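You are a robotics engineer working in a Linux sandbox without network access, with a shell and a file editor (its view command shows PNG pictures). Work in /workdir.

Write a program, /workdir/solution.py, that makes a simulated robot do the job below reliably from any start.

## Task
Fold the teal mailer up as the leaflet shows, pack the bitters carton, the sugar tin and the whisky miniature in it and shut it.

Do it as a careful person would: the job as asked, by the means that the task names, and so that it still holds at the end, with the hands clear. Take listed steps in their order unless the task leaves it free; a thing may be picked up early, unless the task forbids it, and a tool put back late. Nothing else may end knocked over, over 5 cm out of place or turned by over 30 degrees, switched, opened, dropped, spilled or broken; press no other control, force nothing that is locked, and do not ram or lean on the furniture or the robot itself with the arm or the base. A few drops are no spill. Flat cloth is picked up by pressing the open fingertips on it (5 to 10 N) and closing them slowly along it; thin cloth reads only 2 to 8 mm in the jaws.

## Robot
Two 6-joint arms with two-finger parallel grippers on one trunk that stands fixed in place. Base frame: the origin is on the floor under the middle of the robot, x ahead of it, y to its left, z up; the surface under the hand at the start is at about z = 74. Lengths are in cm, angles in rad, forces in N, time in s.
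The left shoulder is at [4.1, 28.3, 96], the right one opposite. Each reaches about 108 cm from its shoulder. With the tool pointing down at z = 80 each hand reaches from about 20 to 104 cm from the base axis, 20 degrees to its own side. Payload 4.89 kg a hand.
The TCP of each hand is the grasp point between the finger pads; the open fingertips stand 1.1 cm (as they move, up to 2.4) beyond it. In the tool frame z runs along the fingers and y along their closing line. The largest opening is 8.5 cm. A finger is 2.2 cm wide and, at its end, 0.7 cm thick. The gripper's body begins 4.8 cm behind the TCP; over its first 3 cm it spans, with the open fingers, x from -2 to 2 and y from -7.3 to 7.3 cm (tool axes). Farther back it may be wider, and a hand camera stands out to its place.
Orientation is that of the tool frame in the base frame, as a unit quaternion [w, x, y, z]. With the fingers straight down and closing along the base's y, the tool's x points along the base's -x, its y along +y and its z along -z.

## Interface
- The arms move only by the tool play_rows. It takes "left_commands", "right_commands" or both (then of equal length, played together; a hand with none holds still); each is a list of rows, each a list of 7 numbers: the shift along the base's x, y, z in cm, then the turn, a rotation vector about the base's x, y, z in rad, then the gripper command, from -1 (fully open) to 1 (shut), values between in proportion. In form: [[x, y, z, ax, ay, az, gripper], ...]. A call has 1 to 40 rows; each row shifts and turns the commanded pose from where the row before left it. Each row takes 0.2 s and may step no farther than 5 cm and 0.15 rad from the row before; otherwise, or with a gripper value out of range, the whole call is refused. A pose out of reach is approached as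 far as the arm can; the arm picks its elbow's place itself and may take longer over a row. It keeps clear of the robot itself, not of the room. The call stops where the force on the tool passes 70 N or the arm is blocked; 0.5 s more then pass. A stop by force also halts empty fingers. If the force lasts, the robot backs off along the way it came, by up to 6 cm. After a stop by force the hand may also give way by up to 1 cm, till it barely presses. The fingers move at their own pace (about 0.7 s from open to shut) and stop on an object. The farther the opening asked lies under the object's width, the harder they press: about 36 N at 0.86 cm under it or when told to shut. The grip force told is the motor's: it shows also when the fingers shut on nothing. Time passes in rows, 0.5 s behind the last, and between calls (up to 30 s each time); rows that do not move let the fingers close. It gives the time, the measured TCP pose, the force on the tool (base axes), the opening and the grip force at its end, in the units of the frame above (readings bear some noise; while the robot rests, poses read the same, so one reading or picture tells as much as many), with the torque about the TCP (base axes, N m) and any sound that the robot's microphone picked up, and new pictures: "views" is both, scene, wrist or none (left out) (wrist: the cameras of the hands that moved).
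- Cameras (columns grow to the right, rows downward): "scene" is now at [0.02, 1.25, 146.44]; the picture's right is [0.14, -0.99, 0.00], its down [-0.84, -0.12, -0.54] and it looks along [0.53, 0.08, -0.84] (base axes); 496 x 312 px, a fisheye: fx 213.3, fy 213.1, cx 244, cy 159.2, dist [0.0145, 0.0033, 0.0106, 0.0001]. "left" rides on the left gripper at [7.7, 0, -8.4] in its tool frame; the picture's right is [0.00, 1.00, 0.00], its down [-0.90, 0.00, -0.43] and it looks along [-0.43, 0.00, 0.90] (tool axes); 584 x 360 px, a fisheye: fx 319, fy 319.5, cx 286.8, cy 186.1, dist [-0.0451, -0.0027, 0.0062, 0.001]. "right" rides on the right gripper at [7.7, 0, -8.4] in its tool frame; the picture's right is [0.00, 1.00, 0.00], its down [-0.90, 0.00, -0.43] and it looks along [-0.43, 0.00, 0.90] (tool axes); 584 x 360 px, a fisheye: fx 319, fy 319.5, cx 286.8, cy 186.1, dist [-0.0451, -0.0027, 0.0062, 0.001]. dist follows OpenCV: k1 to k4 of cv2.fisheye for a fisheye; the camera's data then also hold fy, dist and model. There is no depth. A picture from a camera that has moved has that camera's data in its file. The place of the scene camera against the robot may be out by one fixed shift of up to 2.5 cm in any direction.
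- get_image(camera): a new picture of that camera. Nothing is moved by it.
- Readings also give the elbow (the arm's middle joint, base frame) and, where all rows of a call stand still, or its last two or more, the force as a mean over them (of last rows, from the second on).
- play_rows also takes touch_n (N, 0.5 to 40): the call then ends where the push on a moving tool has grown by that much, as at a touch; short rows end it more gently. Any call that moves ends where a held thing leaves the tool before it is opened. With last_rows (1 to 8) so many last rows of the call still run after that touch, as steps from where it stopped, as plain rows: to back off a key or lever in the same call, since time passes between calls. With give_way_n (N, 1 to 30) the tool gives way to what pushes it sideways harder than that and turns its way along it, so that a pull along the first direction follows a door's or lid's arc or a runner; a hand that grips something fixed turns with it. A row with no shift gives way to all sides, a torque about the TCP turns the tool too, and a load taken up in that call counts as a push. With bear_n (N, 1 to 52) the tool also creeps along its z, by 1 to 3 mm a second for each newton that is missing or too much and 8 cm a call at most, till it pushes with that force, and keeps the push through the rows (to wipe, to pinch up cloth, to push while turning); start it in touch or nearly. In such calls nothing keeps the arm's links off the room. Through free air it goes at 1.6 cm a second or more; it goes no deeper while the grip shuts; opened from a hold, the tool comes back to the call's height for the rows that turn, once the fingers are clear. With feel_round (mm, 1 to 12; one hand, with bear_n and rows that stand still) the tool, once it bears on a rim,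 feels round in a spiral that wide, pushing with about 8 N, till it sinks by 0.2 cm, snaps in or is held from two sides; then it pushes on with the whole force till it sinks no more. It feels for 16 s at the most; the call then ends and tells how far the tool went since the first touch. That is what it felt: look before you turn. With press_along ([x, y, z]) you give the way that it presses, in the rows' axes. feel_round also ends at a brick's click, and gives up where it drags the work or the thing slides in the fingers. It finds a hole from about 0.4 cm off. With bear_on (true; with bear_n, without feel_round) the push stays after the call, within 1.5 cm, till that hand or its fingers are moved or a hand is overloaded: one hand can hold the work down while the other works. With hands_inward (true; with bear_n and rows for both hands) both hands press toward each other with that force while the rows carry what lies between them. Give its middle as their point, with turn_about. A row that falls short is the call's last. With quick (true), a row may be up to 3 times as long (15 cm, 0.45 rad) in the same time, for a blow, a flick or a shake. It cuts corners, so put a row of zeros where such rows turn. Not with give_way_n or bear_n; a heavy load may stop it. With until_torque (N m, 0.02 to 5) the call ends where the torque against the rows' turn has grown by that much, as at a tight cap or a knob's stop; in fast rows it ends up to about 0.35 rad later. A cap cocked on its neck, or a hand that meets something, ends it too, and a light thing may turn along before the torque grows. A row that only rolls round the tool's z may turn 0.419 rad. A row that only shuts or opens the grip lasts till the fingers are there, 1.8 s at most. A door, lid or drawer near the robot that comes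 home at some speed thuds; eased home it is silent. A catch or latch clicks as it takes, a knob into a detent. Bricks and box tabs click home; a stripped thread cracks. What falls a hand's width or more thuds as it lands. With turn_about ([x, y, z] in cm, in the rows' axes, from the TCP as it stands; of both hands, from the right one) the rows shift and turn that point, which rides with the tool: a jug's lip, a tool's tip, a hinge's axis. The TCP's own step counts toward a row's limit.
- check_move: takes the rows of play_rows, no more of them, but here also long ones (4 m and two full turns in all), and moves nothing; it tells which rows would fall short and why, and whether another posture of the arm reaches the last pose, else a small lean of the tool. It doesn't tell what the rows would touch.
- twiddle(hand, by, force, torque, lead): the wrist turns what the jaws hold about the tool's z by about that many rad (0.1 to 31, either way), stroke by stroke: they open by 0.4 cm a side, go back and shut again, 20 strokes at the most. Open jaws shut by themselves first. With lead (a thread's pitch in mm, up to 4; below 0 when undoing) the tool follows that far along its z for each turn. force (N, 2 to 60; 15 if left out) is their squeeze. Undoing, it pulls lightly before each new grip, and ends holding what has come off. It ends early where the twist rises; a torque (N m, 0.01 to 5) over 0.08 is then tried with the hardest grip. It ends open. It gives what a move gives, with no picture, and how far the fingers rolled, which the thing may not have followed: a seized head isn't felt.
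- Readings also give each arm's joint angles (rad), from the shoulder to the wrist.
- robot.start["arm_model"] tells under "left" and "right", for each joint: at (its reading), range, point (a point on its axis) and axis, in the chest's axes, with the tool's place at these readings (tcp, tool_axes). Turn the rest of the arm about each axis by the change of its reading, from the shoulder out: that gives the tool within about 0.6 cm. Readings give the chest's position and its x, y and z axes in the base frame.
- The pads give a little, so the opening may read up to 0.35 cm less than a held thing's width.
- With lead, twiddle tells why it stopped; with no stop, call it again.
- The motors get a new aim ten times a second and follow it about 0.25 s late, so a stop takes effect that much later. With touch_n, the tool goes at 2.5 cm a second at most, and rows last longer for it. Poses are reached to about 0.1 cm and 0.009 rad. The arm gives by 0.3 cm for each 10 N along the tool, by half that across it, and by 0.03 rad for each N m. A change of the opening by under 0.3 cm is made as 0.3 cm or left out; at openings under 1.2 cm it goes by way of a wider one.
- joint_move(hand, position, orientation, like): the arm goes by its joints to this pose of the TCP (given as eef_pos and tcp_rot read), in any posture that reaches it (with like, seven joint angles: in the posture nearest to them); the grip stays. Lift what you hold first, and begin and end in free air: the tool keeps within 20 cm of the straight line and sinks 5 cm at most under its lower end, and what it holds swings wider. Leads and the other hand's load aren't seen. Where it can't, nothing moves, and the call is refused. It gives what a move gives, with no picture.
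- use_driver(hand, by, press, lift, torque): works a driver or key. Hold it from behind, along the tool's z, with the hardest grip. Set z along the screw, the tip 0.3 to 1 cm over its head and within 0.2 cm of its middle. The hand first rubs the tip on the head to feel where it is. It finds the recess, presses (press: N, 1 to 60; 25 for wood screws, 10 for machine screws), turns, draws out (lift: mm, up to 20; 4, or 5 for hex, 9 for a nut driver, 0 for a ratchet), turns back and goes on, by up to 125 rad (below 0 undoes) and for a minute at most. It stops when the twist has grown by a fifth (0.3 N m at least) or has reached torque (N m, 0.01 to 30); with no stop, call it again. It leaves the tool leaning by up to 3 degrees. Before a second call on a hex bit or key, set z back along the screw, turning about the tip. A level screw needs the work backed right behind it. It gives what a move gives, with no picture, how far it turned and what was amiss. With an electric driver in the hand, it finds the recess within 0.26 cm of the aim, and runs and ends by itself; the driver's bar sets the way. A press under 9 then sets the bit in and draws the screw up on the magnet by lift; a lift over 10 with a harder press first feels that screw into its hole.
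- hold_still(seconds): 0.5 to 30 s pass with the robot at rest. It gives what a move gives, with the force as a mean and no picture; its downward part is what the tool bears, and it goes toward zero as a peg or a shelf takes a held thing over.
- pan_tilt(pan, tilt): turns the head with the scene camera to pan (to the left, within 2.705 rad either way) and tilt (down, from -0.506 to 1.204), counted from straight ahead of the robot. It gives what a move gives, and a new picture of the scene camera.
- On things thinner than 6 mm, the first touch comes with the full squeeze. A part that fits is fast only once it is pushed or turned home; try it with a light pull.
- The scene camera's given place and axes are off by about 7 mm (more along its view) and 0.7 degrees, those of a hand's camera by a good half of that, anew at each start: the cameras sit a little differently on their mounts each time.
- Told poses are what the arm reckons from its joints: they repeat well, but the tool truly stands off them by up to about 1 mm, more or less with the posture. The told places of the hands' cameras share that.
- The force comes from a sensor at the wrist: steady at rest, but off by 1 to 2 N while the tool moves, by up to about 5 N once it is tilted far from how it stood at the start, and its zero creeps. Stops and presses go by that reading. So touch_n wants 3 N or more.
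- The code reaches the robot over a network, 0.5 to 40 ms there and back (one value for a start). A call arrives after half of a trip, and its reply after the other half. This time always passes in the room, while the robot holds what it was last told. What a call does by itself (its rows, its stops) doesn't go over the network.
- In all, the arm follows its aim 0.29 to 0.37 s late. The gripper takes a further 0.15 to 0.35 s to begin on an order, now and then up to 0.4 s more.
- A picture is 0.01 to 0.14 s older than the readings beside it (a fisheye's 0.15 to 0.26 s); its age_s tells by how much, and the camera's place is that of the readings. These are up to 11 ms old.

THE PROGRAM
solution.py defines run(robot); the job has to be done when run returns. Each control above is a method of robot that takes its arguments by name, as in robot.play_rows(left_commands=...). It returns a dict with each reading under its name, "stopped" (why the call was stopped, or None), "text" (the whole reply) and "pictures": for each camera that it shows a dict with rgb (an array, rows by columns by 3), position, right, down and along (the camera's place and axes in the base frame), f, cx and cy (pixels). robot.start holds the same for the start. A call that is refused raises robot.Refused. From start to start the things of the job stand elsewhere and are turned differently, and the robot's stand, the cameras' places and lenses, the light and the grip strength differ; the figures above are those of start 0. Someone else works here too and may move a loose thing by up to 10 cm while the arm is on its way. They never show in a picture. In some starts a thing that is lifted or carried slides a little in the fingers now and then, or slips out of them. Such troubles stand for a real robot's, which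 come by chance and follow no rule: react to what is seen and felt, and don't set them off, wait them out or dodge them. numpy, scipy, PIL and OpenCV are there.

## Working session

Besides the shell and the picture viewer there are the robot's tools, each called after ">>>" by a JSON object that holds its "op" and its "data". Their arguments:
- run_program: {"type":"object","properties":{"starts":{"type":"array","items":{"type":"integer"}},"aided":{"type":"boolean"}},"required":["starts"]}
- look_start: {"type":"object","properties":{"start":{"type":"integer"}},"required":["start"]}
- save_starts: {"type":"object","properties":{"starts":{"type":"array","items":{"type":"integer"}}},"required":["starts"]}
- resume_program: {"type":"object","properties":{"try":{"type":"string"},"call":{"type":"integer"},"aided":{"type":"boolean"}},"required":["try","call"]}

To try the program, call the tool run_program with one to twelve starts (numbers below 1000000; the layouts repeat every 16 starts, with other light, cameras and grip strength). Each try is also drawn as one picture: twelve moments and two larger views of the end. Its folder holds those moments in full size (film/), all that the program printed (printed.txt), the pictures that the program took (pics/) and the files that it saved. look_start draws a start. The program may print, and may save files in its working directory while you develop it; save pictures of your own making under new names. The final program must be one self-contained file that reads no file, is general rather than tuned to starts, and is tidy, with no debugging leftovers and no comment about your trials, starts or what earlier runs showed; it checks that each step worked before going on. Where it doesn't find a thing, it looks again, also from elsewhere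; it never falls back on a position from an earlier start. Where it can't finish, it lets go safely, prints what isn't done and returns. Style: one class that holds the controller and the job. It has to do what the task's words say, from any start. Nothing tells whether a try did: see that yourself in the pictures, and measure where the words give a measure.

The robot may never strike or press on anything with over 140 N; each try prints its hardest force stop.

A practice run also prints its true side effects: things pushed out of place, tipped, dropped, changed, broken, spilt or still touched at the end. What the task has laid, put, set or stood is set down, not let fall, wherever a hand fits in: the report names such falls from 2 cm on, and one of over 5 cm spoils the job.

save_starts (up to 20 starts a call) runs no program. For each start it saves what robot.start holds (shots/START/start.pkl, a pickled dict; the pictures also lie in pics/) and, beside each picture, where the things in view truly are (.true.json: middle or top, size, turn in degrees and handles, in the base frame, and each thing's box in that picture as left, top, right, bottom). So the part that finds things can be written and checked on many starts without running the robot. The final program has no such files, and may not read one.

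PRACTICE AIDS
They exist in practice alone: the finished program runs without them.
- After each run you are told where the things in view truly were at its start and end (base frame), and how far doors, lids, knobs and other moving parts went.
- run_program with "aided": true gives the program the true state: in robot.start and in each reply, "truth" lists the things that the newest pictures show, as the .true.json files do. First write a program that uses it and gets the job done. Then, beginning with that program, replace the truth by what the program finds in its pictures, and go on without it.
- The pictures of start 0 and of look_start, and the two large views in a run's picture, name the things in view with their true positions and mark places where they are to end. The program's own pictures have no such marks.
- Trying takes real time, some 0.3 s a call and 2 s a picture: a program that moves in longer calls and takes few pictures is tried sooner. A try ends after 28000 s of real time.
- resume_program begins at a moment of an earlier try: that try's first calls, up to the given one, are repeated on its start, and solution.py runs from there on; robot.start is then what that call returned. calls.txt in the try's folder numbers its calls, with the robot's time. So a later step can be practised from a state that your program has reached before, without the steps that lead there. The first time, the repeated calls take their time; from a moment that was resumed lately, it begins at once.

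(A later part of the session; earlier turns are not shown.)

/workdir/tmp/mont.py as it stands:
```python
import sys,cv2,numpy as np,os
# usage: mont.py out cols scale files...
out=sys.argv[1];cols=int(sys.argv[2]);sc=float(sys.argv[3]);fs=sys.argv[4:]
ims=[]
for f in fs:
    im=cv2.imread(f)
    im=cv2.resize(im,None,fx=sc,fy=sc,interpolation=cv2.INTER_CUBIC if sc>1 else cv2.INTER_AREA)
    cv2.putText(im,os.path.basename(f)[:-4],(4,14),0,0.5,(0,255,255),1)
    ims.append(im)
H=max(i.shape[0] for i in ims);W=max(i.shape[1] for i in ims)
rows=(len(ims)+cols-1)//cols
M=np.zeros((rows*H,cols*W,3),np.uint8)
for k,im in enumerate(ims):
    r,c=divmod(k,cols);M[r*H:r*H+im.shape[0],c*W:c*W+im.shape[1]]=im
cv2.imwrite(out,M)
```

View /workdir/tmp/m.png

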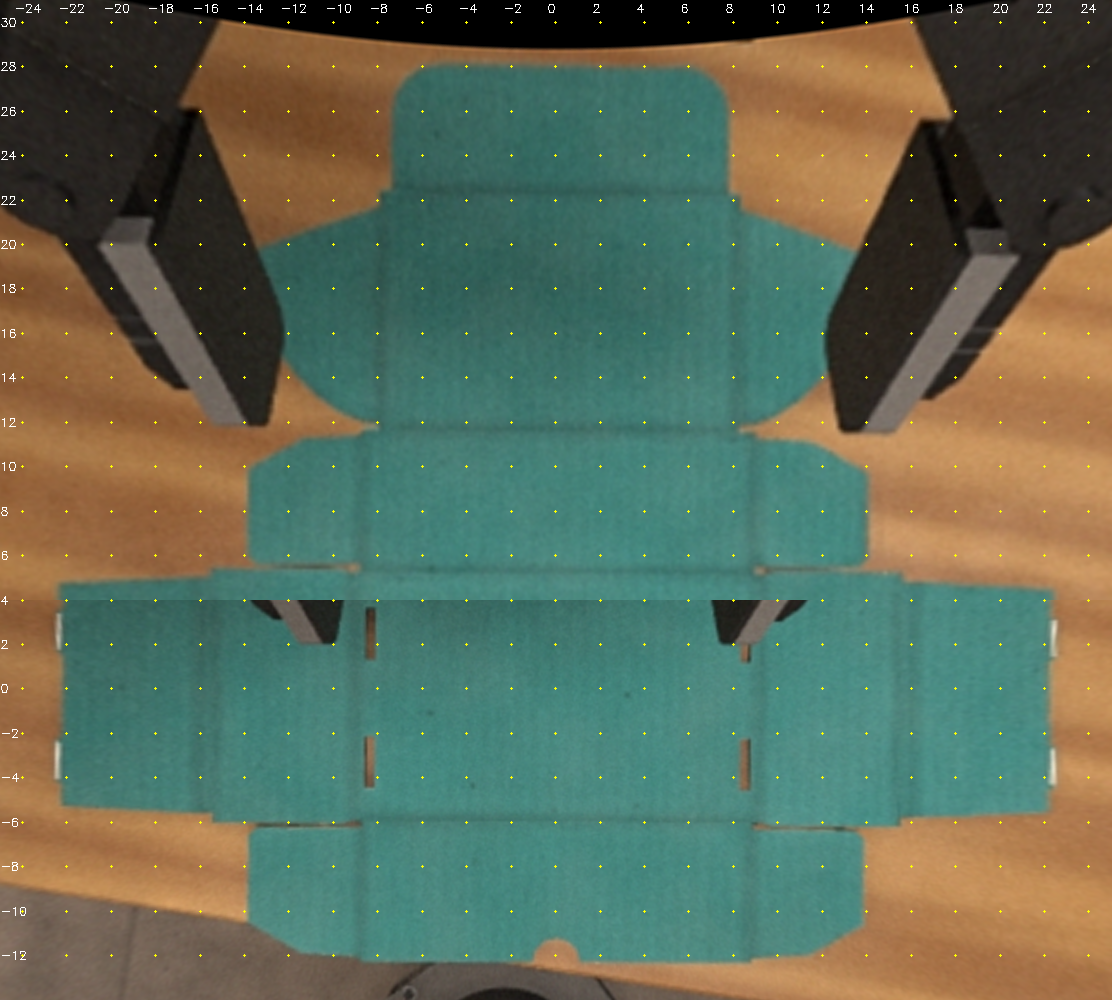

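```bash
cd /workdir
cat > dev/lib.py <<'E'
import numpy as np, json
from scipy.spatial.transform import Rotation as Rot
np.set_printoptions(precision=2,suppress=True,linewidth=200)
def R_of(q): return Rot.from_quat([q[1],q[2],q[3],q[0]])
def unit(v): v=np.array(v,float); return v/np.linalg.norm(v)
def ori(z,x):
    z=unit(z);x=np.array(x,float);x=unit(x-z*(x@z));return Rot.from_matrix(np.c_[x,np.cross(z,x),z])
def lean(az,deg,cam):
    """tool whose body leans by deg towards azimuth az; camera towards azimuth cam (before the lean)"""
    a=np.radians(az);c=np.radians(cam)
    return Rot.from_rotvec(np.radians(deg)*np.array([-np.sin(a),np.cos(a),0]))*ori([0,0,-1],[np.cos(c),np.sin(c),0])
SH={'front wall':'F','back wall':'B','lid':'Lid','tuck flap':'T','left outer wall':'LO','left wall top':'LT','left inner wall':'LI','right outer wall':'RO','right wall top':'RT','right inner wall':'RI','left front ear':'LFe','right front ear':'RFe','left back ear':'LBe','right back ear':'RBe','left lid wing':'LW','right lid wing':'RW'}
class C:
    def __init__(s,robot):
        s.r=robot;s.st=robot.start;s.n=0
        s.g={h:(-1 if s.st[h+'_grip_width']>8 else 1-2*s.st[h+'_grip_width']/8.5) for h in('left','right')}
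        s.o=np.array([0,0,74.]);s.M=Rot.identity();s.T={}
        s.see(s.st)
    def see(s,st,setframe=True,tag=''):
        T={t['name']:t for t in st.get('truth') or []};s.T.update(T)
        if 'teal mailer' in T:
            m=T['teal mailer']
            ys=[np.radians(m['yaw'])]
            P=lambda n:np.array(T['teal mailer '+n]['pivot'])
            if setframe:
                s.o=np.array([*m['centre'][:2],74.]);s.M=Rot.from_euler('z',ys[0])
            print(tag,'box',m['centre'],m['yaw'],'tilt',m['tilt'],end=' ')
        print(' '.join(f"{v}={T['teal mailer '+k]['now']:.0f}" for k,v in SH.items() if 'teal mailer '+k in T))
    def look(s,cam='scene',tag='',setframe=True):
        s.n+=1;s.see(s.r.get_image(camera=cam),setframe,f'[{s.n}] '+tag)
    def pose(s,h):
        "TCP pose in box frame"
        return s.M.inv().apply(np.array(s.st[h+'_eef_pos'])-s.o),s.M.inv()*R_of(s.st[h+'_tcp_rot'])
    def force(s,h): return s.M.inv().apply(s.st.get(h+'_mean force',s.st[h+'_contact_force']))
    def tip(s,h,off=(0,0,2.4)):
        p,R=s.pose(h);return p+R.apply(off)
    def rows(s,paths,step,rstep):
        "paths: hand -> list of (tcp,R,g)"
        out={h:[] for h in paths};cur={h:s.pose(h) for h in paths}
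        for k in range(max(len(p) for p in paths.values())):
            seg={}
            for h,P in paths.items():
                p,R,g=P[min(k,len(P)-1)]
                seg[h]=(s.M.apply(np.array(p)-cur[h][0]),s.M.apply((R*cur[h][1].inv()).as_rotvec()),s.g[h] if g is None else g);cur[h]=(np.array(p,float),R);s.g[h]=seg[h][2]
            n=int(max(1,*[np.ceil(max(np.linalg.norm(d)/step,np.linalg.norm(r)/rstep)) for d,r,g in seg.values()]))
            for h,(d,r,g) in seg.items(): out[h]+=[[*map(float,d/n),*map(float,r/n),float(g)]]*n
        return out
    def play(s,paths,step=3.,rstep=.12,wait=0,quiet=False,tag='',**kw):
        out=s.rows(paths,step,rstep)
        for h in out: out[h]+=[[0]*6+[float(s.g[h])]]*wait
        n=len(next(iter(out.values())))
        for i in range(0,n,40):
            k=dict(kw)
            if i+40<n: k.pop('views',None)
            s.st=s.r.play_rows(**{h+'_commands':v[i:i+40] for h,v in out.items()},**k);s.n+=1
            if s.st['stopped']: break
        extra=[l for l in s.st['text'].split('\n') if not l.startswith(('left_','right_','chest','head','time_s','left joints','right joints'))]
        if not quiet or extra:
            msg=f'[{s.n}] {tag}'
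            for h in paths:
                e=s.pose(h)[0]-paths[h][-1][0];a=np.degrees((s.pose(h)[1]*paths[h][-1][1].inv()).magnitude())
                msg+=f" {h[0]}: tip{s.tip(h)} err{e} {a:.1f}d F{s.force(h)} w{s.st[h+'_grip_width']}"
            print(msg,' | '.join(extra)[:300])
        if kw.get('views'): s.see(s.st,False,'   ')
        return s.st
    def W(s,tip,R,g=None,off=(0,0,2.4)): return (np.array(tip,float)-R.apply(off),R,g)
    def go(s,h,tip,R=None,g=None,off=(0,0,2.4),**kw):
        if R is None:R=s.pose(h)[1]
        return s.play({h:[s.W(tip,R,g,off)]},**kw)
    def by(s,h,d,g=None,**kw):
        p,R=s.pose(h);return s.play({h:[(p+d,R,g)]},**kw)
    def hold(s,h,n=15,on=True):
        s.by(h,[0,0,-3],touch_n=4,step=.4,tag='touch')
        s.by(h,[0,0,0],bear_n=n,bear_on=on,wait=4,press_along=[0,0,-1],tag='bear')
E
cat > solution.py <<'E'
import sys; sys.path.insert(0,'/workdir/dev')
from lib import *
def run(robot):
    c=C(robot)
    RH=lean(0,20,0)
    RL=lean(180,0,-90)
    c.play({'right':[c.W([6,2,10],lean(0,20,-90),1)],'left':[c.W([-26,0,10],RL,1)]})
    c.go('right',[6,2,2])
    c.hold('right',15)
    c.go('left',[-24.5,0,1.5])
    c.by('left',[0,0,-3],touch_n=3,step=.3,tag='table')
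    c.by('left',[0,0,0],wait=3,tag='still')
    print(c.force('right'),c.tip('right'))
    c.by('left',[0,0,.12],wait=3,tag='up')
    c.by('left',[3,0,0],touch_n=3,step=.15,tag='edge',views='wrist')
    c.by('left',[0,0,0],wait=3,tag='still')
    c.look()
    for k in range(5):
        c.by('left',[0.03+0.03*k,0,0.5],wait=2,step=.25,tag='lift')
        c.look(setframe=False)
    c.look('left')
    print(c.force('right'),c.tip('right'))
E
```

```text
(no output)
```

>>> {"op": "run_program", "data": {"starts": [0], "aided": true}}

```text
start 0: the program ran to its end; ended at 27 s after 22 calls; force stops 0; side effects: wj gift is still touched; picture: runs/003_start0/film.png
truly, at the start (base frame, cm): teal mailer middle [60.6, 5.2, 74.1], turned -81.0 degrees; bitters carton middle [70.7, -33.0, 74.9], turned -9.0 degrees; teal mailer inside top [61.0, 5.3, 74.3], turned -81.0 degrees; sugar tin middle [56.6, -27.0, 74.9], turned -95.0 degrees; whisky miniature middle [75.1, 43.9, 75.0], turned 24.0 degrees; teal mailer left inner wall middle [57.7, 24.7, 74.1], turned to 0.0 degrees (shut 90.0, open 0.0); teal mailer left wall top middle [58.2, 21.2, 74.1], turned to 0.0 degrees (shut 90.0, open 0.0); teal mailer left front ear middle [50.2, 15.3, 74.1], turned to -0.0 degrees (shut 90.0, open 0.0); teal mailer left outer wall middle [58.8, 17.7, 74.1], turned to -0.0 degrees (shut 90.0, open 0.0); teal mailer left back ear middle [67.6, 17.9, 74.1], turned to 0.0 degrees (shut 90.0, open 0.0); teal mailer front wall middle [51.9, 3.9, 74.1], turned to 0.0 degrees (shut 90.0, open 0.0); teal mailer right inner wall middle [63.6, -14.3, 74.1], turned to 0.0 degrees (shut 90.0, open 0.0); teal mailer right front ear middle [53.7, -7.5, 74.1],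 turned to -0.0 degrees (shut 90.0, open 0.0); teal mailer right wall top middle [63.0, -10.8, 74.1], turned to 0.0 degrees (shut 90.0, open 0.0); teal mailer back wall middle [69.4, 6.5, 74.1], turned to -0.0 degrees (shut 90.0, open 0.0); teal mailer right outer wall middle [62.5, -7.2, 74.1], turned to -0.0 degrees (shut 90.0, open 0.0)
truly, at the end (base frame, cm): teal mailer middle [60.7, 5.2, 74.1], turned -81.0 degrees; bitters carton middle [70.7, -33.0, 74.9], turned -9.0 degrees; teal mailer inside top [61.1, 5.3, 74.3], turned -81.0 degrees; sugar tin middle [56.6, -27.0, 74.9], turned -95.0 degrees; whisky miniature middle [75.1, 43.9, 75.0], turned 24.0 degrees; teal mailer left inner wall middle [57.7, 24.7, 74.2], turned to -0.0 degrees (shut 90.0, open 0.0); teal mailer right outer wall middle [62.6, -7.2, 74.1], turned to 0.0 degrees (shut 90.0, open 0.0); teal mailer left wall top middle [58.2, 21.2, 74.2], turned to -0.0 degrees (shut 90.0, open 0.0); teal mailer right back ear middle [71.1, -4.8, 74.1], turned to 0.0 degrees (shut 90.0, open 0.0); teal mailer right wall top middle [63.1, -10.8, 74.2], turned to -0.0 degrees (shut 90.0, open 0.0); teal mailer back wall middle [69.5, 6.6, 74.1], turned to 0.0 degrees (shut 90.0, open 0.0); teal mailer left outer wall middle [58.8, 17.7, 74.2], turned to 0.0 degrees (shut 90.0, open 0.0); teal mailer right front ear middle [53.7, -7.5, 74.2], turned to 0.0 degrees (shut 90.0, open 0.0); teal mailer front wall middle [51.9, 3.9, 74.2], turned to 0.0 degrees (shut 90.0, open 0.0); teal mailer right inner wall middle [63.6, -14.3, 74.2], turned to -0.0 degrees (shut 90.0, open 0.0); teal mailer left front ear middle [50.3, 15.3, 74.2], turned to -0.0 degrees (shut 90.0, open 0.0)
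truly, parts that move: teal mailer left inner wall turns from 90 (shut) to 0 (open) degrees: 0 at the start, 0 to 0 on the way, -0 at the end; teal mailer left wall top turns from 90 (shut) to 0 (open) degrees: 0 at the start, 0 to 0 on the way, -0 at the end; teal mailer left front ear turns from 90 (shut) to 0 (open) degrees: -0 at the start, -0 to -0 on the way, -0 at the end; teal mailer left outer wall turns from 90 (shut) to 0 (open) degrees: -0 at the start, -0 to -0 on the way, 0 at the end; teal mailer left back ear turns from 90 (shut) to 0 (open) degrees: 0 at the start, 0 to 0 on the way, 0 at the end; teal mailer front wall turns from 90 (shut) to 0 (open) degrees: 0 at the start, 0 to 0 on the way, 0 at the end; teal mailer right inner wall turns from 90 (shut) to 0 (open) degrees: 0 at the start, 0 to 0 on the way, -0 at the end; teal mailer right front ear turns from 90 (shut) to 0 (open) degrees: -0 at the start, -0 to -0 on the way, 0 at the end
.0d F[0.9  0.57 0.9 ] w0.0 stopped in row 7 (right hand): the force on the tool changed by as much as was asked; the commanded pose now lies on the row's line, as far along as the tool got
[4] bear r: tip[6.01 2.04 0.3 ] err[-0.04 -0.   -0.13] 0.3d F[ 1.4  -3.24 12.49] w0.0 
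[5]  l: tip[-24.49   0.     1.46] err[ 0.01  0.   -0.04] 0.2d F[0.62 0.1  0.2 ] w0.0 
[6] table l: tip[-24.5   -0.04  -0.05] err[-0.01 -0.04  1.49] 0.1d F[ 0.46 -0.28 -0.2 ] w0.0 stopped in row 7 (left hand): the force on the tool changed by as much as was asked; the commanded pose now lies on the row's line, as far along as the tool got
[7] still l: tip[-24.48  -0.03  -0.04] err[0.01 0.01 0.01] 0.1d F[ 0.47 -0.36 -0.31] w0.0 
[ 1.41 -3.78 15.62] [6.01 2.05 0.3 ]
[8] up l: tip[-24.5   -0.01  -0.01] err[-0.02  0.02 -0.09] 0.0d F[ 0.45 -0.21 -0.25] w0.0 
[9] edge l: tip[-23.29   0.03   0.2 ] err[-1.79  0.04  0.21] 0.0d F[1.46 0.27 1.7 ] w0.0 stopped in row 10 (left hand): the force on the tool changed by as much as was asked; the commanded pose now lies on the row's line, as far along as the tool got
    box [60.6, 5.2, 74.1] -81.0 tilt 0 F=0 B=0 LO=0 LT=-0 LI=-0 RO=0 RT=-0 RI=-0 LFe=-0 RFe=0 RBe=0
[10] still l: tip[-23.3    0.03   0.16] err[-0.01 -0.01 -0.04] 0.0d F[0.81 0.37 3.19] w0.0 
[11]  box [60.6, 5.2, 74.1] -81.0 tilt 0 F=0 B=0 LO=-0 LT=-0 LI=-0 RO=0 RT=-0 RI=-0 LFe=-0 RFe=0 RBe=0
[12] lift l: tip[-23.31  -0.01   0.57] err[-0.04 -0.04 -0.09] 0.1d F[ 0.61 -0.12  0.07] w0.0 
[13]  box [60.7, 5.2, 74.1] -81.0 tilt 0 F=0 B=0 LO=0 LT=-0 LI=-0 RO=0 RT=-0 RI=-0 LFe=-0 RFe=0 RBe=0
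[14] lift l: tip[-23.18  -0.     1.05] err[ 0.06  0.01 -0.02] 0.1d F[ 0.39  0.06 -0.65] w0.0 
[15]  box [60.7, 5.2, 74.1] -81.0 tilt 0 F=0 B=0 LO=0 LT=-0 LI=-0 RO=0 RT=-0 RI=-0 LFe=-0 RFe=0 RBe=0
[16] lift l: tip[-23.07  -0.08   1.53] err[ 0.02 -0.08 -0.02] 0.0d F[ 0.25 -0.29 -0.05] w0.0 
[17]  box [60.7, 5.2, 74.1] -81.0 tilt 0 F=0 B=0 LO=0 LT=-0 LI=-0 RO=0 RT=-0 RI=-0 LFe=-0 RFe=0 RBe=0
[18] lift l: tip[-23.    -0.05   2.07] err[-0.04  0.03  0.04] 0.0d F[ 0.44 -0.52 -0.45] w0.0 
[19]  box [60.7, 5.2, 74.1] -81.0 tilt 0 F=0 B=0 LO=0 LT=-0 LI=-0 RO=0 RT=-0 RI=-0 LFe=-0 RFe=0 RBe=0
[20] lift l: tip[-22.91   0.     2.58] err[-0.06  0.06  0.01] 0.0d F[ 0.5  -0.25 -0.25] w0.0 
[21]  box [60.7, 5.2, 74.1] -81.0 tilt 0 F=0 B=0 LO=0 LT=-0 LI=-0 RO=0 RT=-0 RI=-0 LFe=-0 RFe=0 RBe=0
[22]  box [60.7, 5.2, 74.1] -81.0 tilt 0 F=0 B=0 LO=0 LT=-0 LI=-0 RO=0 RT=-0 RI=-0 LFe=-0 RFe=0 RBe=0
[ 1.2  -3.03 15.48] [5.99 1.97 0.3 ]
```

```bash
cd /workdir; head -5 runs/003_start0/printed.txt; ls runs/003_start0/pics | grep png | tr '\n' ' '; python3 tmp/mont.py tmp/m.png 2 1.2 $(ls runs/003_start0/pics/*left.png | tail -2); python3 -c "import mujoco" 2>&1 | tail -1;  python3 -c "import matplotlib" 2>&1 | tail -1; which gcc cc g++
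```

```text
 box [60.6, 5.2, 74.1] -81.0 tilt 0 F=0 B=-0 LO=-0 LT=0 LI=0 RO=-0 RT=0 RI=0 LFe=-0 RFe=-0 LBe=0
[1]  r: tip[ 6.02  1.95 10.05] err[ 0.01 -0.05  0.05] 0.3d F[ 0.92  0.67 -0.2 ] w0.0 l: tip[-25.98  -0.01   9.98] err[ 0.02 -0.02 -0.02] 0.2d F[ 0.19 -0.74  0.  ] w0.0 
[2]  r: tip[6.04 2.01 2.01] err[0.04 0.   0.01] 0.2d F[ 1.03  0.75 -0.4 ] w0.0 
[3] touch r: tip[6.06 2.04 0.43] err[0.02 0.03 1.42] 0.0d F[0.9  0.57 0.9 ] w0.0 stopped in row 7 (right hand): the force on the tool changed by as much as was asked; the commanded pose now lies on the row's line, as far along as the tool got
[4] bear r: tip[6.01 2.04 0.3 ] err[-0.04 -0.   -0.13] 0.3d F[ 1.4  -3.24 12.49] w0.0 
000_left.png 000_right.png 000_scene.png 011_left.png 014_scene.png 016_scene.png 018_scene.png 020_scene.png 022_scene.png 024_scene.png 025_left.png ModuleNotFoundError: No module named 'matplotlib'which: no gcc in (/usr/local/sbin:/usr/local/bin:/usr/sbin:/usr/bin:/sbin:/bin)
which: no cc in (/usr/local/sbin:/usr/local/bin:/usr/sbin:/usr/bin:/sbin:/bin)
which: no g++ in (/usr/local/sbin:/usr/local/bin:/usr/sbin:/usr/bin:/sbin:/bin)
```

View /workdir/tmp/m.png

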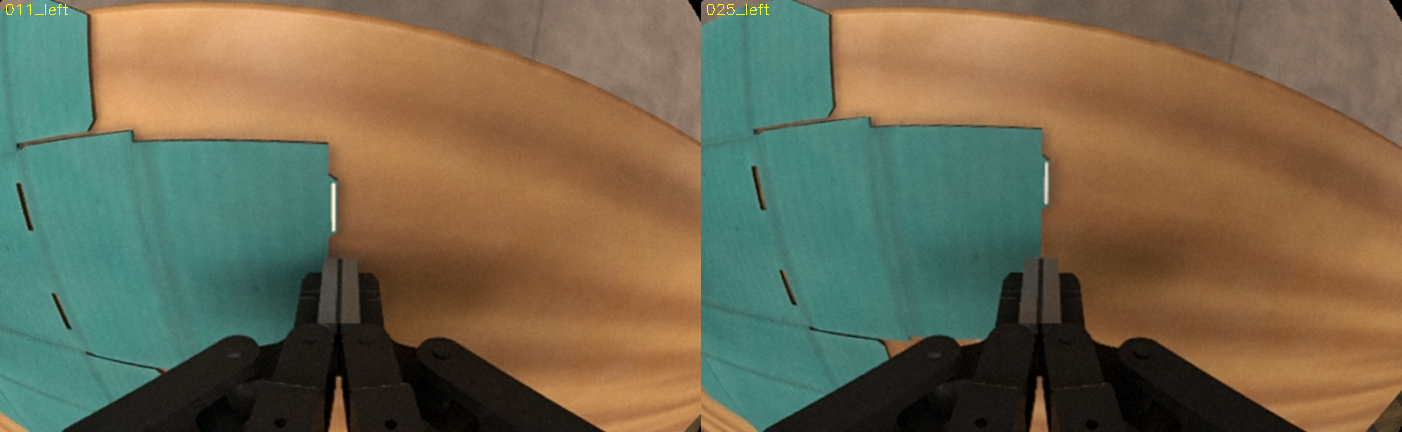

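```bash
cd /workdir; python3 - <<'E'
s=open('dev/lib.py').read()
s=s.replace("""        s.o=np.array([0,0,74.]);""","""        s.cmd={};s.sync('left');s.sync('right')
        s.o=np.array([0,0,74.]);""")
s=s.replace('''    def pose(s,h):
        "TCP''','''    def sync(s,h): s.cmd[h]=(np.array(s.st[h+'_eef_pos']),R_of(s.st[h+'_tcp_rot']))
    def aim(s,h): return s.M.inv().apply(s.cmd[h][0]-s.o),s.M.inv()*s.cmd[h][1]
    def pose(s,h):
        "TCP''')
s=s.replace("cur={h:s.pose(h) for h in paths}","cur={h:s.aim(h) for h in paths}")
s=s.replace("""            if s.st['stopped']: break
""","""            for h,v in out.items():
                p,R=s.cmd[h];P=[(p,R)]
                for r in v[i:i+40]:
                    for _ in range(10):
                        p=p+np.array(r[:3])/10;R=Rot.from_rotvec(np.array(r[3:6])/10)*R;P.append((p,R))
                if s.st['stopped']:
                    m=np.array(s.st[h+'_eef_pos']);Rm=R_of(s.st[h+'_tcp_rot'])
                    p,R=min(P,key=lambda e:np.linalg.norm(e[0]-m)+10*(e[1]*Rm.inv()).magnitude())
                    if np.linalg.norm(p-m)>.6:p,R=m,Rm
                s.cmd[h]=(p,R)
                if 'bear_n' in kw or 'give_way_n' in kw: s.sync(h)
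            if s.st['stopped']: break
""")
s=s.replace("if R is None:R=s.pose(h)[1]","if R is None:R=s.aim(h)[1]").replace("p,R=s.pose(h);return s.play","p,R=s.aim(h);return s.play")
s=s.replace("' | '.join(extra)[:300]","' | '.join(extra).replace('the force on the tool changed by as much as was asked','TOUCH').replace(\"; the commanded pose now lies on the row's line, as far along as the tool got\",'')[:300]")
s=s.replace("print(tag,'box',m['centre'],m['yaw'],'tilt',m['tilt'],end=' ')","print(tag,'box',m['centre'],m['yaw'],'t',m['tilt'],end=' ')")
s=s.replace(""" if 'teal mailer '+k in T))""",""" if 'teal mailer '+k in T and abs(T['teal mailer '+k]['now'])>.5))""")
open('dev/lib.py','w').write(s)
E
cat > solution.py <<'E'
import sys; sys.path.insert(0,'/workdir/dev')
from lib import *
def run(robot):
    c=C(robot)
    RL=lean(0,2,-180)
    c.play({'right':[c.W([6,2,10],lean(0,20,-90),1)],'left':[c.W([-26,0,10],RL,1)]},quiet=True)
    c.go('right',[6,2,2],quiet=True)
    c.hold('right',20)
    c.go('left',[-24.5,0,1.],quiet=True)
    c.by('left',[0,0,-3],touch_n=3,step=.2,tag='table')
    c.by('left',[0,0,0],wait=3,tag='still')
    c.by('left',[1.5,0,0],touch_n=4,step=.1,tag='edge')
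    c.by('left',[0,0,0],wait=3,tag='still')
    c.by('left',[.15,0,0],wait=3,tag='push',views='wrist')
    x0=c.aim('left')[0].copy()
    for a in [3,8,15,25,40]:
        a=np.radians(a);L=13.3
        p=x0+[L*(1-np.cos(a)),0,L*np.sin(a)]
        c.play({'left':[(p,RL,1)]},wait=2,step=.25,tag='lift',views='wrist')
    c.look()
E
```

```text
(no output)
```

>>> {"op": "run_program", "data": {"starts": [0], "aided": true}}

```text
start 0: the program ran to its end; ended at 32 s after 16 calls; force stops 0; side effects: wj gift is still touched; picture: runs/004_start0/film.png
truly, at the start (base frame, cm): teal mailer middle [60.6, 5.2, 74.1], turned -81.0 degrees; bitters carton middle [70.7, -33.0, 74.9], turned -9.0 degrees; teal mailer inside top [61.0, 5.3, 74.3], turned -81.0 degrees; sugar tin middle [56.6, -27.0, 74.9], turned -95.0 degrees; whisky miniature middle [75.1, 43.9, 75.0], turned 24.0 degrees; teal mailer left inner wall middle [57.7, 24.7, 74.1], turned to 0.0 degrees (shut 90.0, open 0.0); teal mailer left wall top middle [58.2, 21.2, 74.1], turned to 0.0 degrees (shut 90.0, open 0.0); teal mailer left front ear middle [50.2, 15.3, 74.1], turned to -0.0 degrees (shut 90.0, open 0.0); teal mailer left outer wall middle [58.8, 17.7, 74.1], turned to -0.0 degrees (shut 90.0, open 0.0); teal mailer left back ear middle [67.6, 17.9, 74.1], turned to 0.0 degrees (shut 90.0, open 0.0); teal mailer front wall middle [51.9, 3.9, 74.1], turned to 0.0 degrees (shut 90.0, open 0.0); teal mailer right inner wall middle [63.6, -14.3, 74.1], turned to 0.0 degrees (shut 90.0, open 0.0); teal mailer right front ear middle [53.7, -7.5, 74.1], turned to -0.0 degrees (shut 90.0, open 0.0); teal mailer right wall top middle [63.0, -10.8, 74.1], turned to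 0.0 degrees (shut 90.0, open 0.0); teal mailer back wall middle [69.4, 6.5, 74.1], turned to -0.0 degrees (shut 90.0, open 0.0); teal mailer right outer wall middle [62.5, -7.2, 74.1], turned to -0.0 degrees (shut 90.0, open 0.0)
truly, at the end (base frame, cm): teal mailer middle [60.7, 5.2, 74.1], turned -81.0 degrees; bitters carton middle [70.7, -33.0, 74.9], turned -9.0 degrees; teal mailer inside top [61.1, 5.3, 74.3], turned -81.0 degrees; sugar tin middle [56.6, -27.0, 74.9], turned -95.0 degrees; whisky miniature middle [75.1, 43.9, 75.0], turned 24.0 degrees; teal mailer right outer wall middle [62.6, -7.2, 74.1], turned to 0.0 degrees (shut 90.0, open 0.0); teal mailer right back ear middle [71.1, -4.8, 74.2], turned to 0.0 degrees (shut 90.0, open 0.0); teal mailer right wall top middle [63.1, -10.8, 74.2], turned to -0.0 degrees (shut 90.0, open 0.0); teal mailer back wall middle [69.5, 6.6, 74.1], turned to 0.0 degrees (shut 90.0, open 0.0); teal mailer left inner wall middle [57.7, 24.7, 74.2], turned to 0.4 degrees (shut 90.0, open 0.0); teal mailer left wall top middle [58.2, 21.2, 74.2], turned to 0.3 degrees (shut 90.0, open 0.0); teal mailer right front ear middle [53.7, -7.5, 74.2], turned to 0.0 degrees (shut 90.0, open 0.0); teal mailer front wall middle [51.9, 3.9, 74.2], turned to 0.0 degrees (shut 90.0, open 0.0); teal mailer right inner wall middle [63.7, -14.3, 74.2], turned to -0.0 degrees (shut 90.0, open 0.0); teal mailer left outer wall middle [58.8, 17.7, 74.2], turned to -0.0 degrees (shut 90.0, open 0.0); teal mailer right lid wing middle [79.7, -2.6, 74.1], turned to 0.0 degrees (shut 90.0, open 0.0)
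truly, parts that move: teal mailer left inner wall turns from 90 (shut) to 0 (open) degrees: 0 at the start, 0 to 3.2 on the way, 0.4 at the end; teal mailer left wall top turns from 90 (shut) to 0 (open) degrees: 0 at the start, 0 to 3.6 on the way, 0.3 at the end; teal mailer left front ear turns from 90 (shut) to 0 (open) degrees: -0 at the start, -0 to -0 on the way, -0 at the end; teal mailer left outer wall turns from 90 (shut) to 0 (open) degrees: -0 at the start, -0 to 4 on the way, -0 at the end; teal mailer left back ear turns from 90 (shut) to 0 (open) degrees: 0 at the start, 0 to 0 on the way, 0 at the end; teal mailer front wall turns from 90 (shut) to 0 (open) degrees: 0 at the start, 0 to 0 on the way, 0 at the end; teal mailer right inner wall turns from 90 (shut) to 0 (open) degrees: 0 at the start, 0 to 0 on the way, -0 at the end; teal mailer right front ear turns from 90 (shut) to 0 (open) degrees: -0 at the start, -0 to -0 on the way, 0 at the end
 box [60.6, 5.2, 74.1] -81.0 t 0 
[3] touch r: tip[6.06 2.08 0.42] err[0.06 0.08 1.42] 0.2d F[0.7 0.6 0.9] w0.0 stopped in row 6 (right hand): TOUCH
[4] bear r: tip[6.02 2.09 0.3 ] err[ 0.03  0.08 -0.13] 0.3d F[ 2.09 -4.09 16.01] w0.0 
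[6] table l: tip[-24.56  -0.11  -0.04] err[-0.06 -0.1   1.96] 0.2d F[ 0.58 -0.19  0.3 ] w0.0 stopped in row 8 (left hand): TOUCH
[7] still l: tip[-24.56  -0.1   -0.02] err[-0.06 -0.09  0.02] 0.2d F[ 0.42 -0.2   0.25] w0.0 
[8] edge l: tip[-23.94  -0.14  -0.01] err[-0.94 -0.14  0.03] 0.2d F[-0.25  0.34  0.  ] w0.0 stopped in row 9 (left hand): TOUCH
[9] still l: tip[-23.95  -0.06  -0.03] err[-0.01 -0.06  0.01] 0.1d F[-0.03 -0.53  0.43] w0.0 
[10] push l: tip[-23.93  -0.07   0.  ] err[-0.14 -0.07  0.04] 0.3d F[-2.17  0.62 -0.31] w0.0 
    box [60.7, 5.2, 74.1] -81.0 t 0 
[11] lift l: tip[-23.87  -0.1    0.58] err[-0.09 -0.09 -0.07] 0.4d F[-3.93  0.92 -0.06] w0.0 
    box [60.7, 5.2, 74.1] -81.0 t 0 LO=2 LT=1 LI=1
[12] lift l: tip[-23.78  -0.13   1.71] err[-0.11 -0.12 -0.1 ] 0.4d F[-3.64 -0.79 -0.22] w0.0 
    box [60.7, 5.2, 74.1] -81.0 t 0 LO=4 LT=4 LI=3
[13] lift l: tip[-23.27  -0.11   3.38] err[ 0.07 -0.1  -0.02] 0.2d F[ 0.58  0.19 -0.23] w0.0 
    box [60.7, 5.2, 74.1] -81.0 t 0 
[14] lift l: tip[-22.51  -0.16   5.59] err[ 0.04 -0.15  0.01] 0.2d F[ 0.44 -0.21 -0.48] w0.0 
    box [60.7, 5.2, 74.1] -81.0 t 0 
[15] lift l: tip[-20.63  -0.08   8.56] err[ 0.05 -0.08  0.05] 0.2d F[ 0.16 -0.08 -0.73] w0.0 
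    box [60.7, 5.2, 74.1] -81.0 t 0 
[16]  box [60.7, 5.2, 74.1] -81.0 t 0
```

```bash
cd /workdir; cat >> dev/lib.py <<'E'

TH=0.28
PAN={ # parent, pivot xy, outward xy, length
 'F':(None,(0,-5.66),(0,-1),6.42),'B':(None,(0,5.66),(0,1),6.47),
 'Lid':('B',(0,12.13),(0,1),10.97),'T':('Lid',(0,23.1),(0,1),5.85)}
for S,sg in(('L',-1),('R',1)):
    PAN.update({S+'O':(None,(9.33*sg,0),(sg,0),6.5),S+'T':(S+'O',(15.83*sg,0),(sg,0),.68),S+'I':(S+'T',(16.51*sg,0),(sg,0),6.2),
     S+'Fe':('F',(8.98*sg,-8.97),(sg,0),5.06),S+'Be':('B',(8.98*sg,8.97),(sg,0),5.06),S+'W':('Lid',(8.2*sg,17.5),(sg,0),4.85)})
def fk(n,A):
    "returns R,t mapping flat-blank coordinates to folded ones"
    if n is None: return Rot.identity(),np.zeros(3)
    par,pv,out,L=PAN[n];R,t=fk(par,A);pv=np.array([*pv,TH/2])
    Q=Rot.from_rotvec(np.radians(A.get(n,0))*np.cross([*out,0],[0,0,1]))
    return R*Q,R.apply(pv-Q.apply(pv))+t
def pt(n,A,p):
    R,t=fk(n,A);return R.apply(p)+t
E
cat > solution.py <<'E'
import sys; sys.path.insert(0,'/workdir/dev')
from lib import *
def run(robot):
    c=C(robot)
    X=-4
    c.play({'right':[c.W([7,4,10],lean(20,25,-90),1)],'left':[c.W([X,-14,10],lean(-90,-2,-90),1)]},quiet=True)
    c.go('right',[7,4,2],quiet=True)
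    c.hold('right',25)
    c.go('left',[X,-13.6,1.],quiet=True)
    c.go('left',[X,-13.6,0.],step=.3,quiet=True)
    c.by('left',[0,1.5,0],touch_n=4,step=.1,tag='edge')
    off=(-1.1,0,2.4)
    L=-5.66-c.tip('left',off)[1];print('L',L)
    def P(a,s,lam,pre=0):
        R=lean(-90,lam,-90);A={'F':a}
        e=pt('F',A,[X,-5.66-L+pre,TH/2*max(0,1-a/30)])
        d=R.apply([0,0,1]) if a<90-lam else fk('F',A)[0].apply([0,1,0])
        return c.W(e+s*d,R,1,off)
    c.play({'left':[P(0,.14,-2,.25)]},wait=2,tag='push')
    c.play({'left':[P(a,.14,a-2,.25) for a in range(2,31,2)]},wait=2,step=.3,tag='30',views='wrist')
    c.play({'left':[P(a,.14+(a-30)/30*1.4,28,.25*(60-a)/30) for a in range(33,61,3)]},wait=2,step=.5,tag='60',views='wrist')
    for top in (60,90,110,130,150,170):
        c.play({'left':[P(a,1.54,28) for a in range(60,top+1,5)]},wait=4,step=.6,tag='to%d'%top,views='wrist')
        c.play({'left':[P(a,1.54,28) for a in range(top,max(30,top-70)-1,-5)]},wait=4,step=.6,tag='back',views='wrist')
    robot.hold_still(seconds=30);c.look('left')
E
```

```text
(no output)
```

>>> {"op": "run_program", "data": {"starts": [0], "aided": true}}

```text
start 0: the program ran to its end; ended at 104 s after 24 calls; force stops 0; side effects: wj gift is still touched; picture: runs/005_start0/film.png
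truly, at the start (base frame, cm): teal mailer middle [60.6, 5.2, 74.1], turned -81.0 degrees; bitters carton middle [70.7, -33.0, 74.9], turned -9.0 degrees; teal mailer inside top [61.0, 5.3, 74.3], turned -81.0 degrees; sugar tin middle [56.6, -27.0, 74.9], turned -95.0 degrees; whisky miniature middle [75.1, 43.9, 75.0], turned 24.0 degrees; teal mailer left inner wall middle [57.7, 24.7, 74.1], turned to 0.0 degrees (shut 90.0, open 0.0); teal mailer left wall top middle [58.2, 21.2, 74.1], turned to 0.0 degrees (shut 90.0, open 0.0); teal mailer left front ear middle [50.2, 15.3, 74.1], turned to -0.0 degrees (shut 90.0, open 0.0); teal mailer left outer wall middle [58.8, 17.7, 74.1], turned to -0.0 degrees (shut 90.0, open 0.0); teal mailer left back ear middle [67.6, 17.9, 74.1], turned to 0.0 degrees (shut 90.0, open 0.0); teal mailer front wall middle [51.9, 3.9, 74.1], turned to 0.0 degrees (shut 90.0, open 0.0); teal mailer right inner wall middle [63.6, -14.3, 74.1], turned to 0.0 degrees (shut 90.0, open 0.0); teal mailer right front ear middle [53.7, -7.5, 74.1], turned to -0.0 degrees (shut 90.0, open 0.0); teal mailer right wall top middle [63.0, -10.8, 74.1], turned to 0.0 degrees (shut 90.0, open 0.0); teal mailer back wall middle [69.4, 6.5, 74.1], turned to -0.0 degrees (shut 90.0, open 0.0); teal mailer right outer wall middle [62.5, -7.2, 74.1], turned to -0.0 degrees (shut 90.0, open 0.0)
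truly, at the end (base frame, cm): teal mailer middle [60.9, 5.4, 74.2], turned -82.0 degrees; bitters carton middle [70.7, -33.0, 74.9], turned -9.0 degrees; teal mailer inside top [61.3, 5.4, 74.3], turned -82.0 degrees; sugar tin middle [56.6, -27.0, 74.9], turned -95.0 degrees; whisky miniature middle [75.1, 43.9, 75.0], turned 24.0 degrees; teal mailer right back ear middle [71.1, -4.9, 74.2], turned to 0.1 degrees (shut 90.0, open 0.0); teal mailer right outer wall middle [62.6, -7.1, 74.2], turned to 0.1 degrees (shut 90.0, open 0.0); teal mailer front wall middle [52.1, 4.2, 74.2], turned to 1.1 degrees (shut 90.0, open 0.0); teal mailer back wall middle [69.8, 6.5, 74.2], turned to 0.1 degrees (shut 90.0, open 0.0); teal mailer right wall top middle [63.1, -10.7, 74.2], turned to -0.0 degrees (shut 90.0, open 0.0); teal mailer left front ear middle [50.7, 15.6, 74.2], turned to -0.0 degrees (shut 90.0, open 0.0); teal mailer right inner wall middle [63.5, -14.2, 74.2], turned to -0.0 degrees (shut 90.0, open 0.0); teal mailer left outer wall middle [59.3, 17.9, 74.2], turned to 0.1 degrees (shut 90.0, open 0.0); teal mailer right lid wing middle [79.8, -2.8, 74.2], turned to 0.0 degrees (shut 90.0, open 0.0); teal mailer right front ear middle [53.8, -7.2, 74.2], turned to -0.0 degrees (shut 90.0, open 0.0); teal mailer lid middle [78.4, 7.7, 74.2], turned to -0.1 degrees (shut 90.0, open 0.0)
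truly, parts that move: teal mailer left inner wall turns from 90 (shut) to 0 (open) degrees: 0 at the start, 0 to 0 on the way, 0 at the end; teal mailer left wall top turns from 90 (shut) to 0 (open) degrees: 0 at the start, 0 to 0 on the way, -0 at the end; teal mailer left front ear turns from 90 (shut) to 0 (open) degrees: -0 at the start, -0 to -0 on the way, -0 at the end; teal mailer left outer wall turns from 90 (shut) to 0 (open) degrees: -0 at the start, -0 to 0.2 on the way, 0.1 at the end; teal mailer left back ear turns from 90 (shut) to 0 (open) degrees: 0 at the start, 0 to 0 on the way, -0 at the end; teal mailer front wall turns from 90 (shut) to 0 (open) degrees: 0 at the start, 0 to 1.2 on the way, 1.1 at the end; teal mailer right inner wall turns from 90 (shut) to 0 (open) degrees: 0 at the start, 0 to 0 on the way, -0 at the end; teal mailer right front ear turns from 90 (shut) to 0 (open) degrees: -0 at the start, -0 to -0 on the way, -0 at the end
 box [60.6, 5.2, 74.1] -81.0 t 0 
[3] touch r: tip[6.94 4.03 0.59] err[-0.06  0.03  1.59] 0.2d F[0.39 0.55 1.3 ] w0.0 stopped in row 6 (right hand): TOUCH
[4] bear r: tip[6.93 4.03 0.43] err[-0.06  0.02 -0.19] 0.5d F[ 1.49 -5.56 19.58] w0.0 
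[7] edge l: tip[ -4.08 -13.07  -0.02] err[-0.08 -0.97 -0.02] 0.2d F[ 0.49 -0.08  0.1 ] w0.0 stopped in row 8 (left hand): TOUCH
L 6.309006545019903
[8] push l: tip[ -4.11 -12.96  -0.01] err[-0.11 -0.13 -0.05] 0.2d F[-0.37 -3.18 -0.39] w0.0 
[9] 30 l: tip[ -4.01 -11.96   2.43] err[-0.03 -0.08  0.02] 0.5d F[-0.12 -0.72 -0.6 ] w0.0 
    box [60.9, 5.4, 74.2] -83.0 t 0 F=1
[10] 60 l: tip[-4.04 -9.23  3.67] err[-0.06 -0.04  0.01] 0.4d F[-0.63 -0.58 -1.08] w0.0 
    box [60.9, 5.4, 74.2] -83.0 t 0 F=1
[11] to60 l: tip[-4.05 -9.24  3.65] err[-0.06 -0.05 -0.01] 0.4d F[-0.75 -0.61 -1.01] w0.0 
    box [60.9, 5.4, 74.2] -83.0 t 0 F=1
[12] back l: tip[ -4.01 -11.48   1.3 ] err[-0.02 -0.04  0.  ] 0.4d F[-0.16 -0.29 -0.39] w0.0 
    box [60.9, 5.4, 74.2] -83.0 t 0 F=1
[13] to90 l: tip[-4.08 -6.81  4.4 ] err[-0.09 -0.04  0.01] 0.4d F[-0.07 -0.53 -0.88] w0.0 
    box [60.9, 5.4, 74.2] -83.0 t 0 F=1
[14] back l: tip[ -4.06 -11.46   1.32] err[-0.08 -0.02  0.02] 0.4d F[-0.37 -0.22 -0.31] w0.0 
    box [60.9, 5.4, 74.2] -83.0 t 0 F=1
[15] to110 l: tip[-4.04 -5.18  4.14] err[-0.06 -0.04 -0.01] 0.4d F[-0.39 -0.87 -0.41] w0.0 
    box [60.9, 5.4, 74.2] -83.0 t 0 F=1
[16] back l: tip[ -4.06 -10.87   2.18] err[-0.08 -0.04 -0.03] 0.4d F[-0.28 -0.08 -0.16] w0.0 
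    box [60.9, 5.4, 74.2] -83.0 t 0 F=1
[17] to130 l: tip[-3.97 -3.69  3.39] err[ 0.02 -0.02  0.02] 0.4d F[-0.36 -0.6  -0.44] w0.0 
    box [60.9, 5.4, 74.2] -83.0 t 0 F=1
[18] back l: tip[-4.02 -9.17  3.64] err[-0.03  0.01 -0.02] 0.4d F[-0.39 -0.72 -0.46] w0.0 
    box [60.9, 5.4, 74.2] -83.0 t 0 F=1
[19] to150 l: tip[-4.04 -2.58  2.09] err[-0.06 -0.   -0.04] 0.4d F[-0.41 -0.48 -0.37] w0.0 
    box [60.9, 5.4, 74.2] -83.0 t 0 F=1
[20] back l: tip[-4.   -7.65  4.26] err[-0.01 -0.05 -0.03] 0.4d F[-0.43 -0.56 -0.59] w0.0 
    box [60.9, 5.4, 74.2] -82.0 t 0 F=1
[21] to170 l: tip[-4.03 -2.    0.71] err[-0.05 -0.04  0.12] 0.4d F[-0.69 -0.7   2.1 ] w0.0 
    box [60.9, 5.4, 74.1] -82.0 t 0 F=1
[22] back l: tip[-4.03 -5.89  4.33] err[-0.05  0.05 -0.01] 0.5d F[-0.29 -0.65 -0.22] w0.0 
    box [60.9, 5.4, 74.2] -82.0 t 0 F=1
[23]  box [60.9, 5.4, 74.2] -82.0 t 0 F=1
```

```bash
cd /workdir; python3 - <<'E'
s=open('solution.py').read()
s=s.replace("c.W([7,4,10],lean(20,25,-90),1)","c.W([1,2.5,10],lean(90,20,-90),-1,(0,0,1.1))").replace("c.go('right',[7,4,2],quiet=True)","c.go('right',[1,2.5,1.5],off=(0,0,1.1),quiet=True)").replace("X=-4","X=-3")
s=s.replace("for top in (60,90,110,130,150,170)","for top in (60,90,110,130,150)")
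s=s.replace("tag='back',","quiet=True,")
open('solution.py','w').write(s)
E
```

```text
(no output)
```

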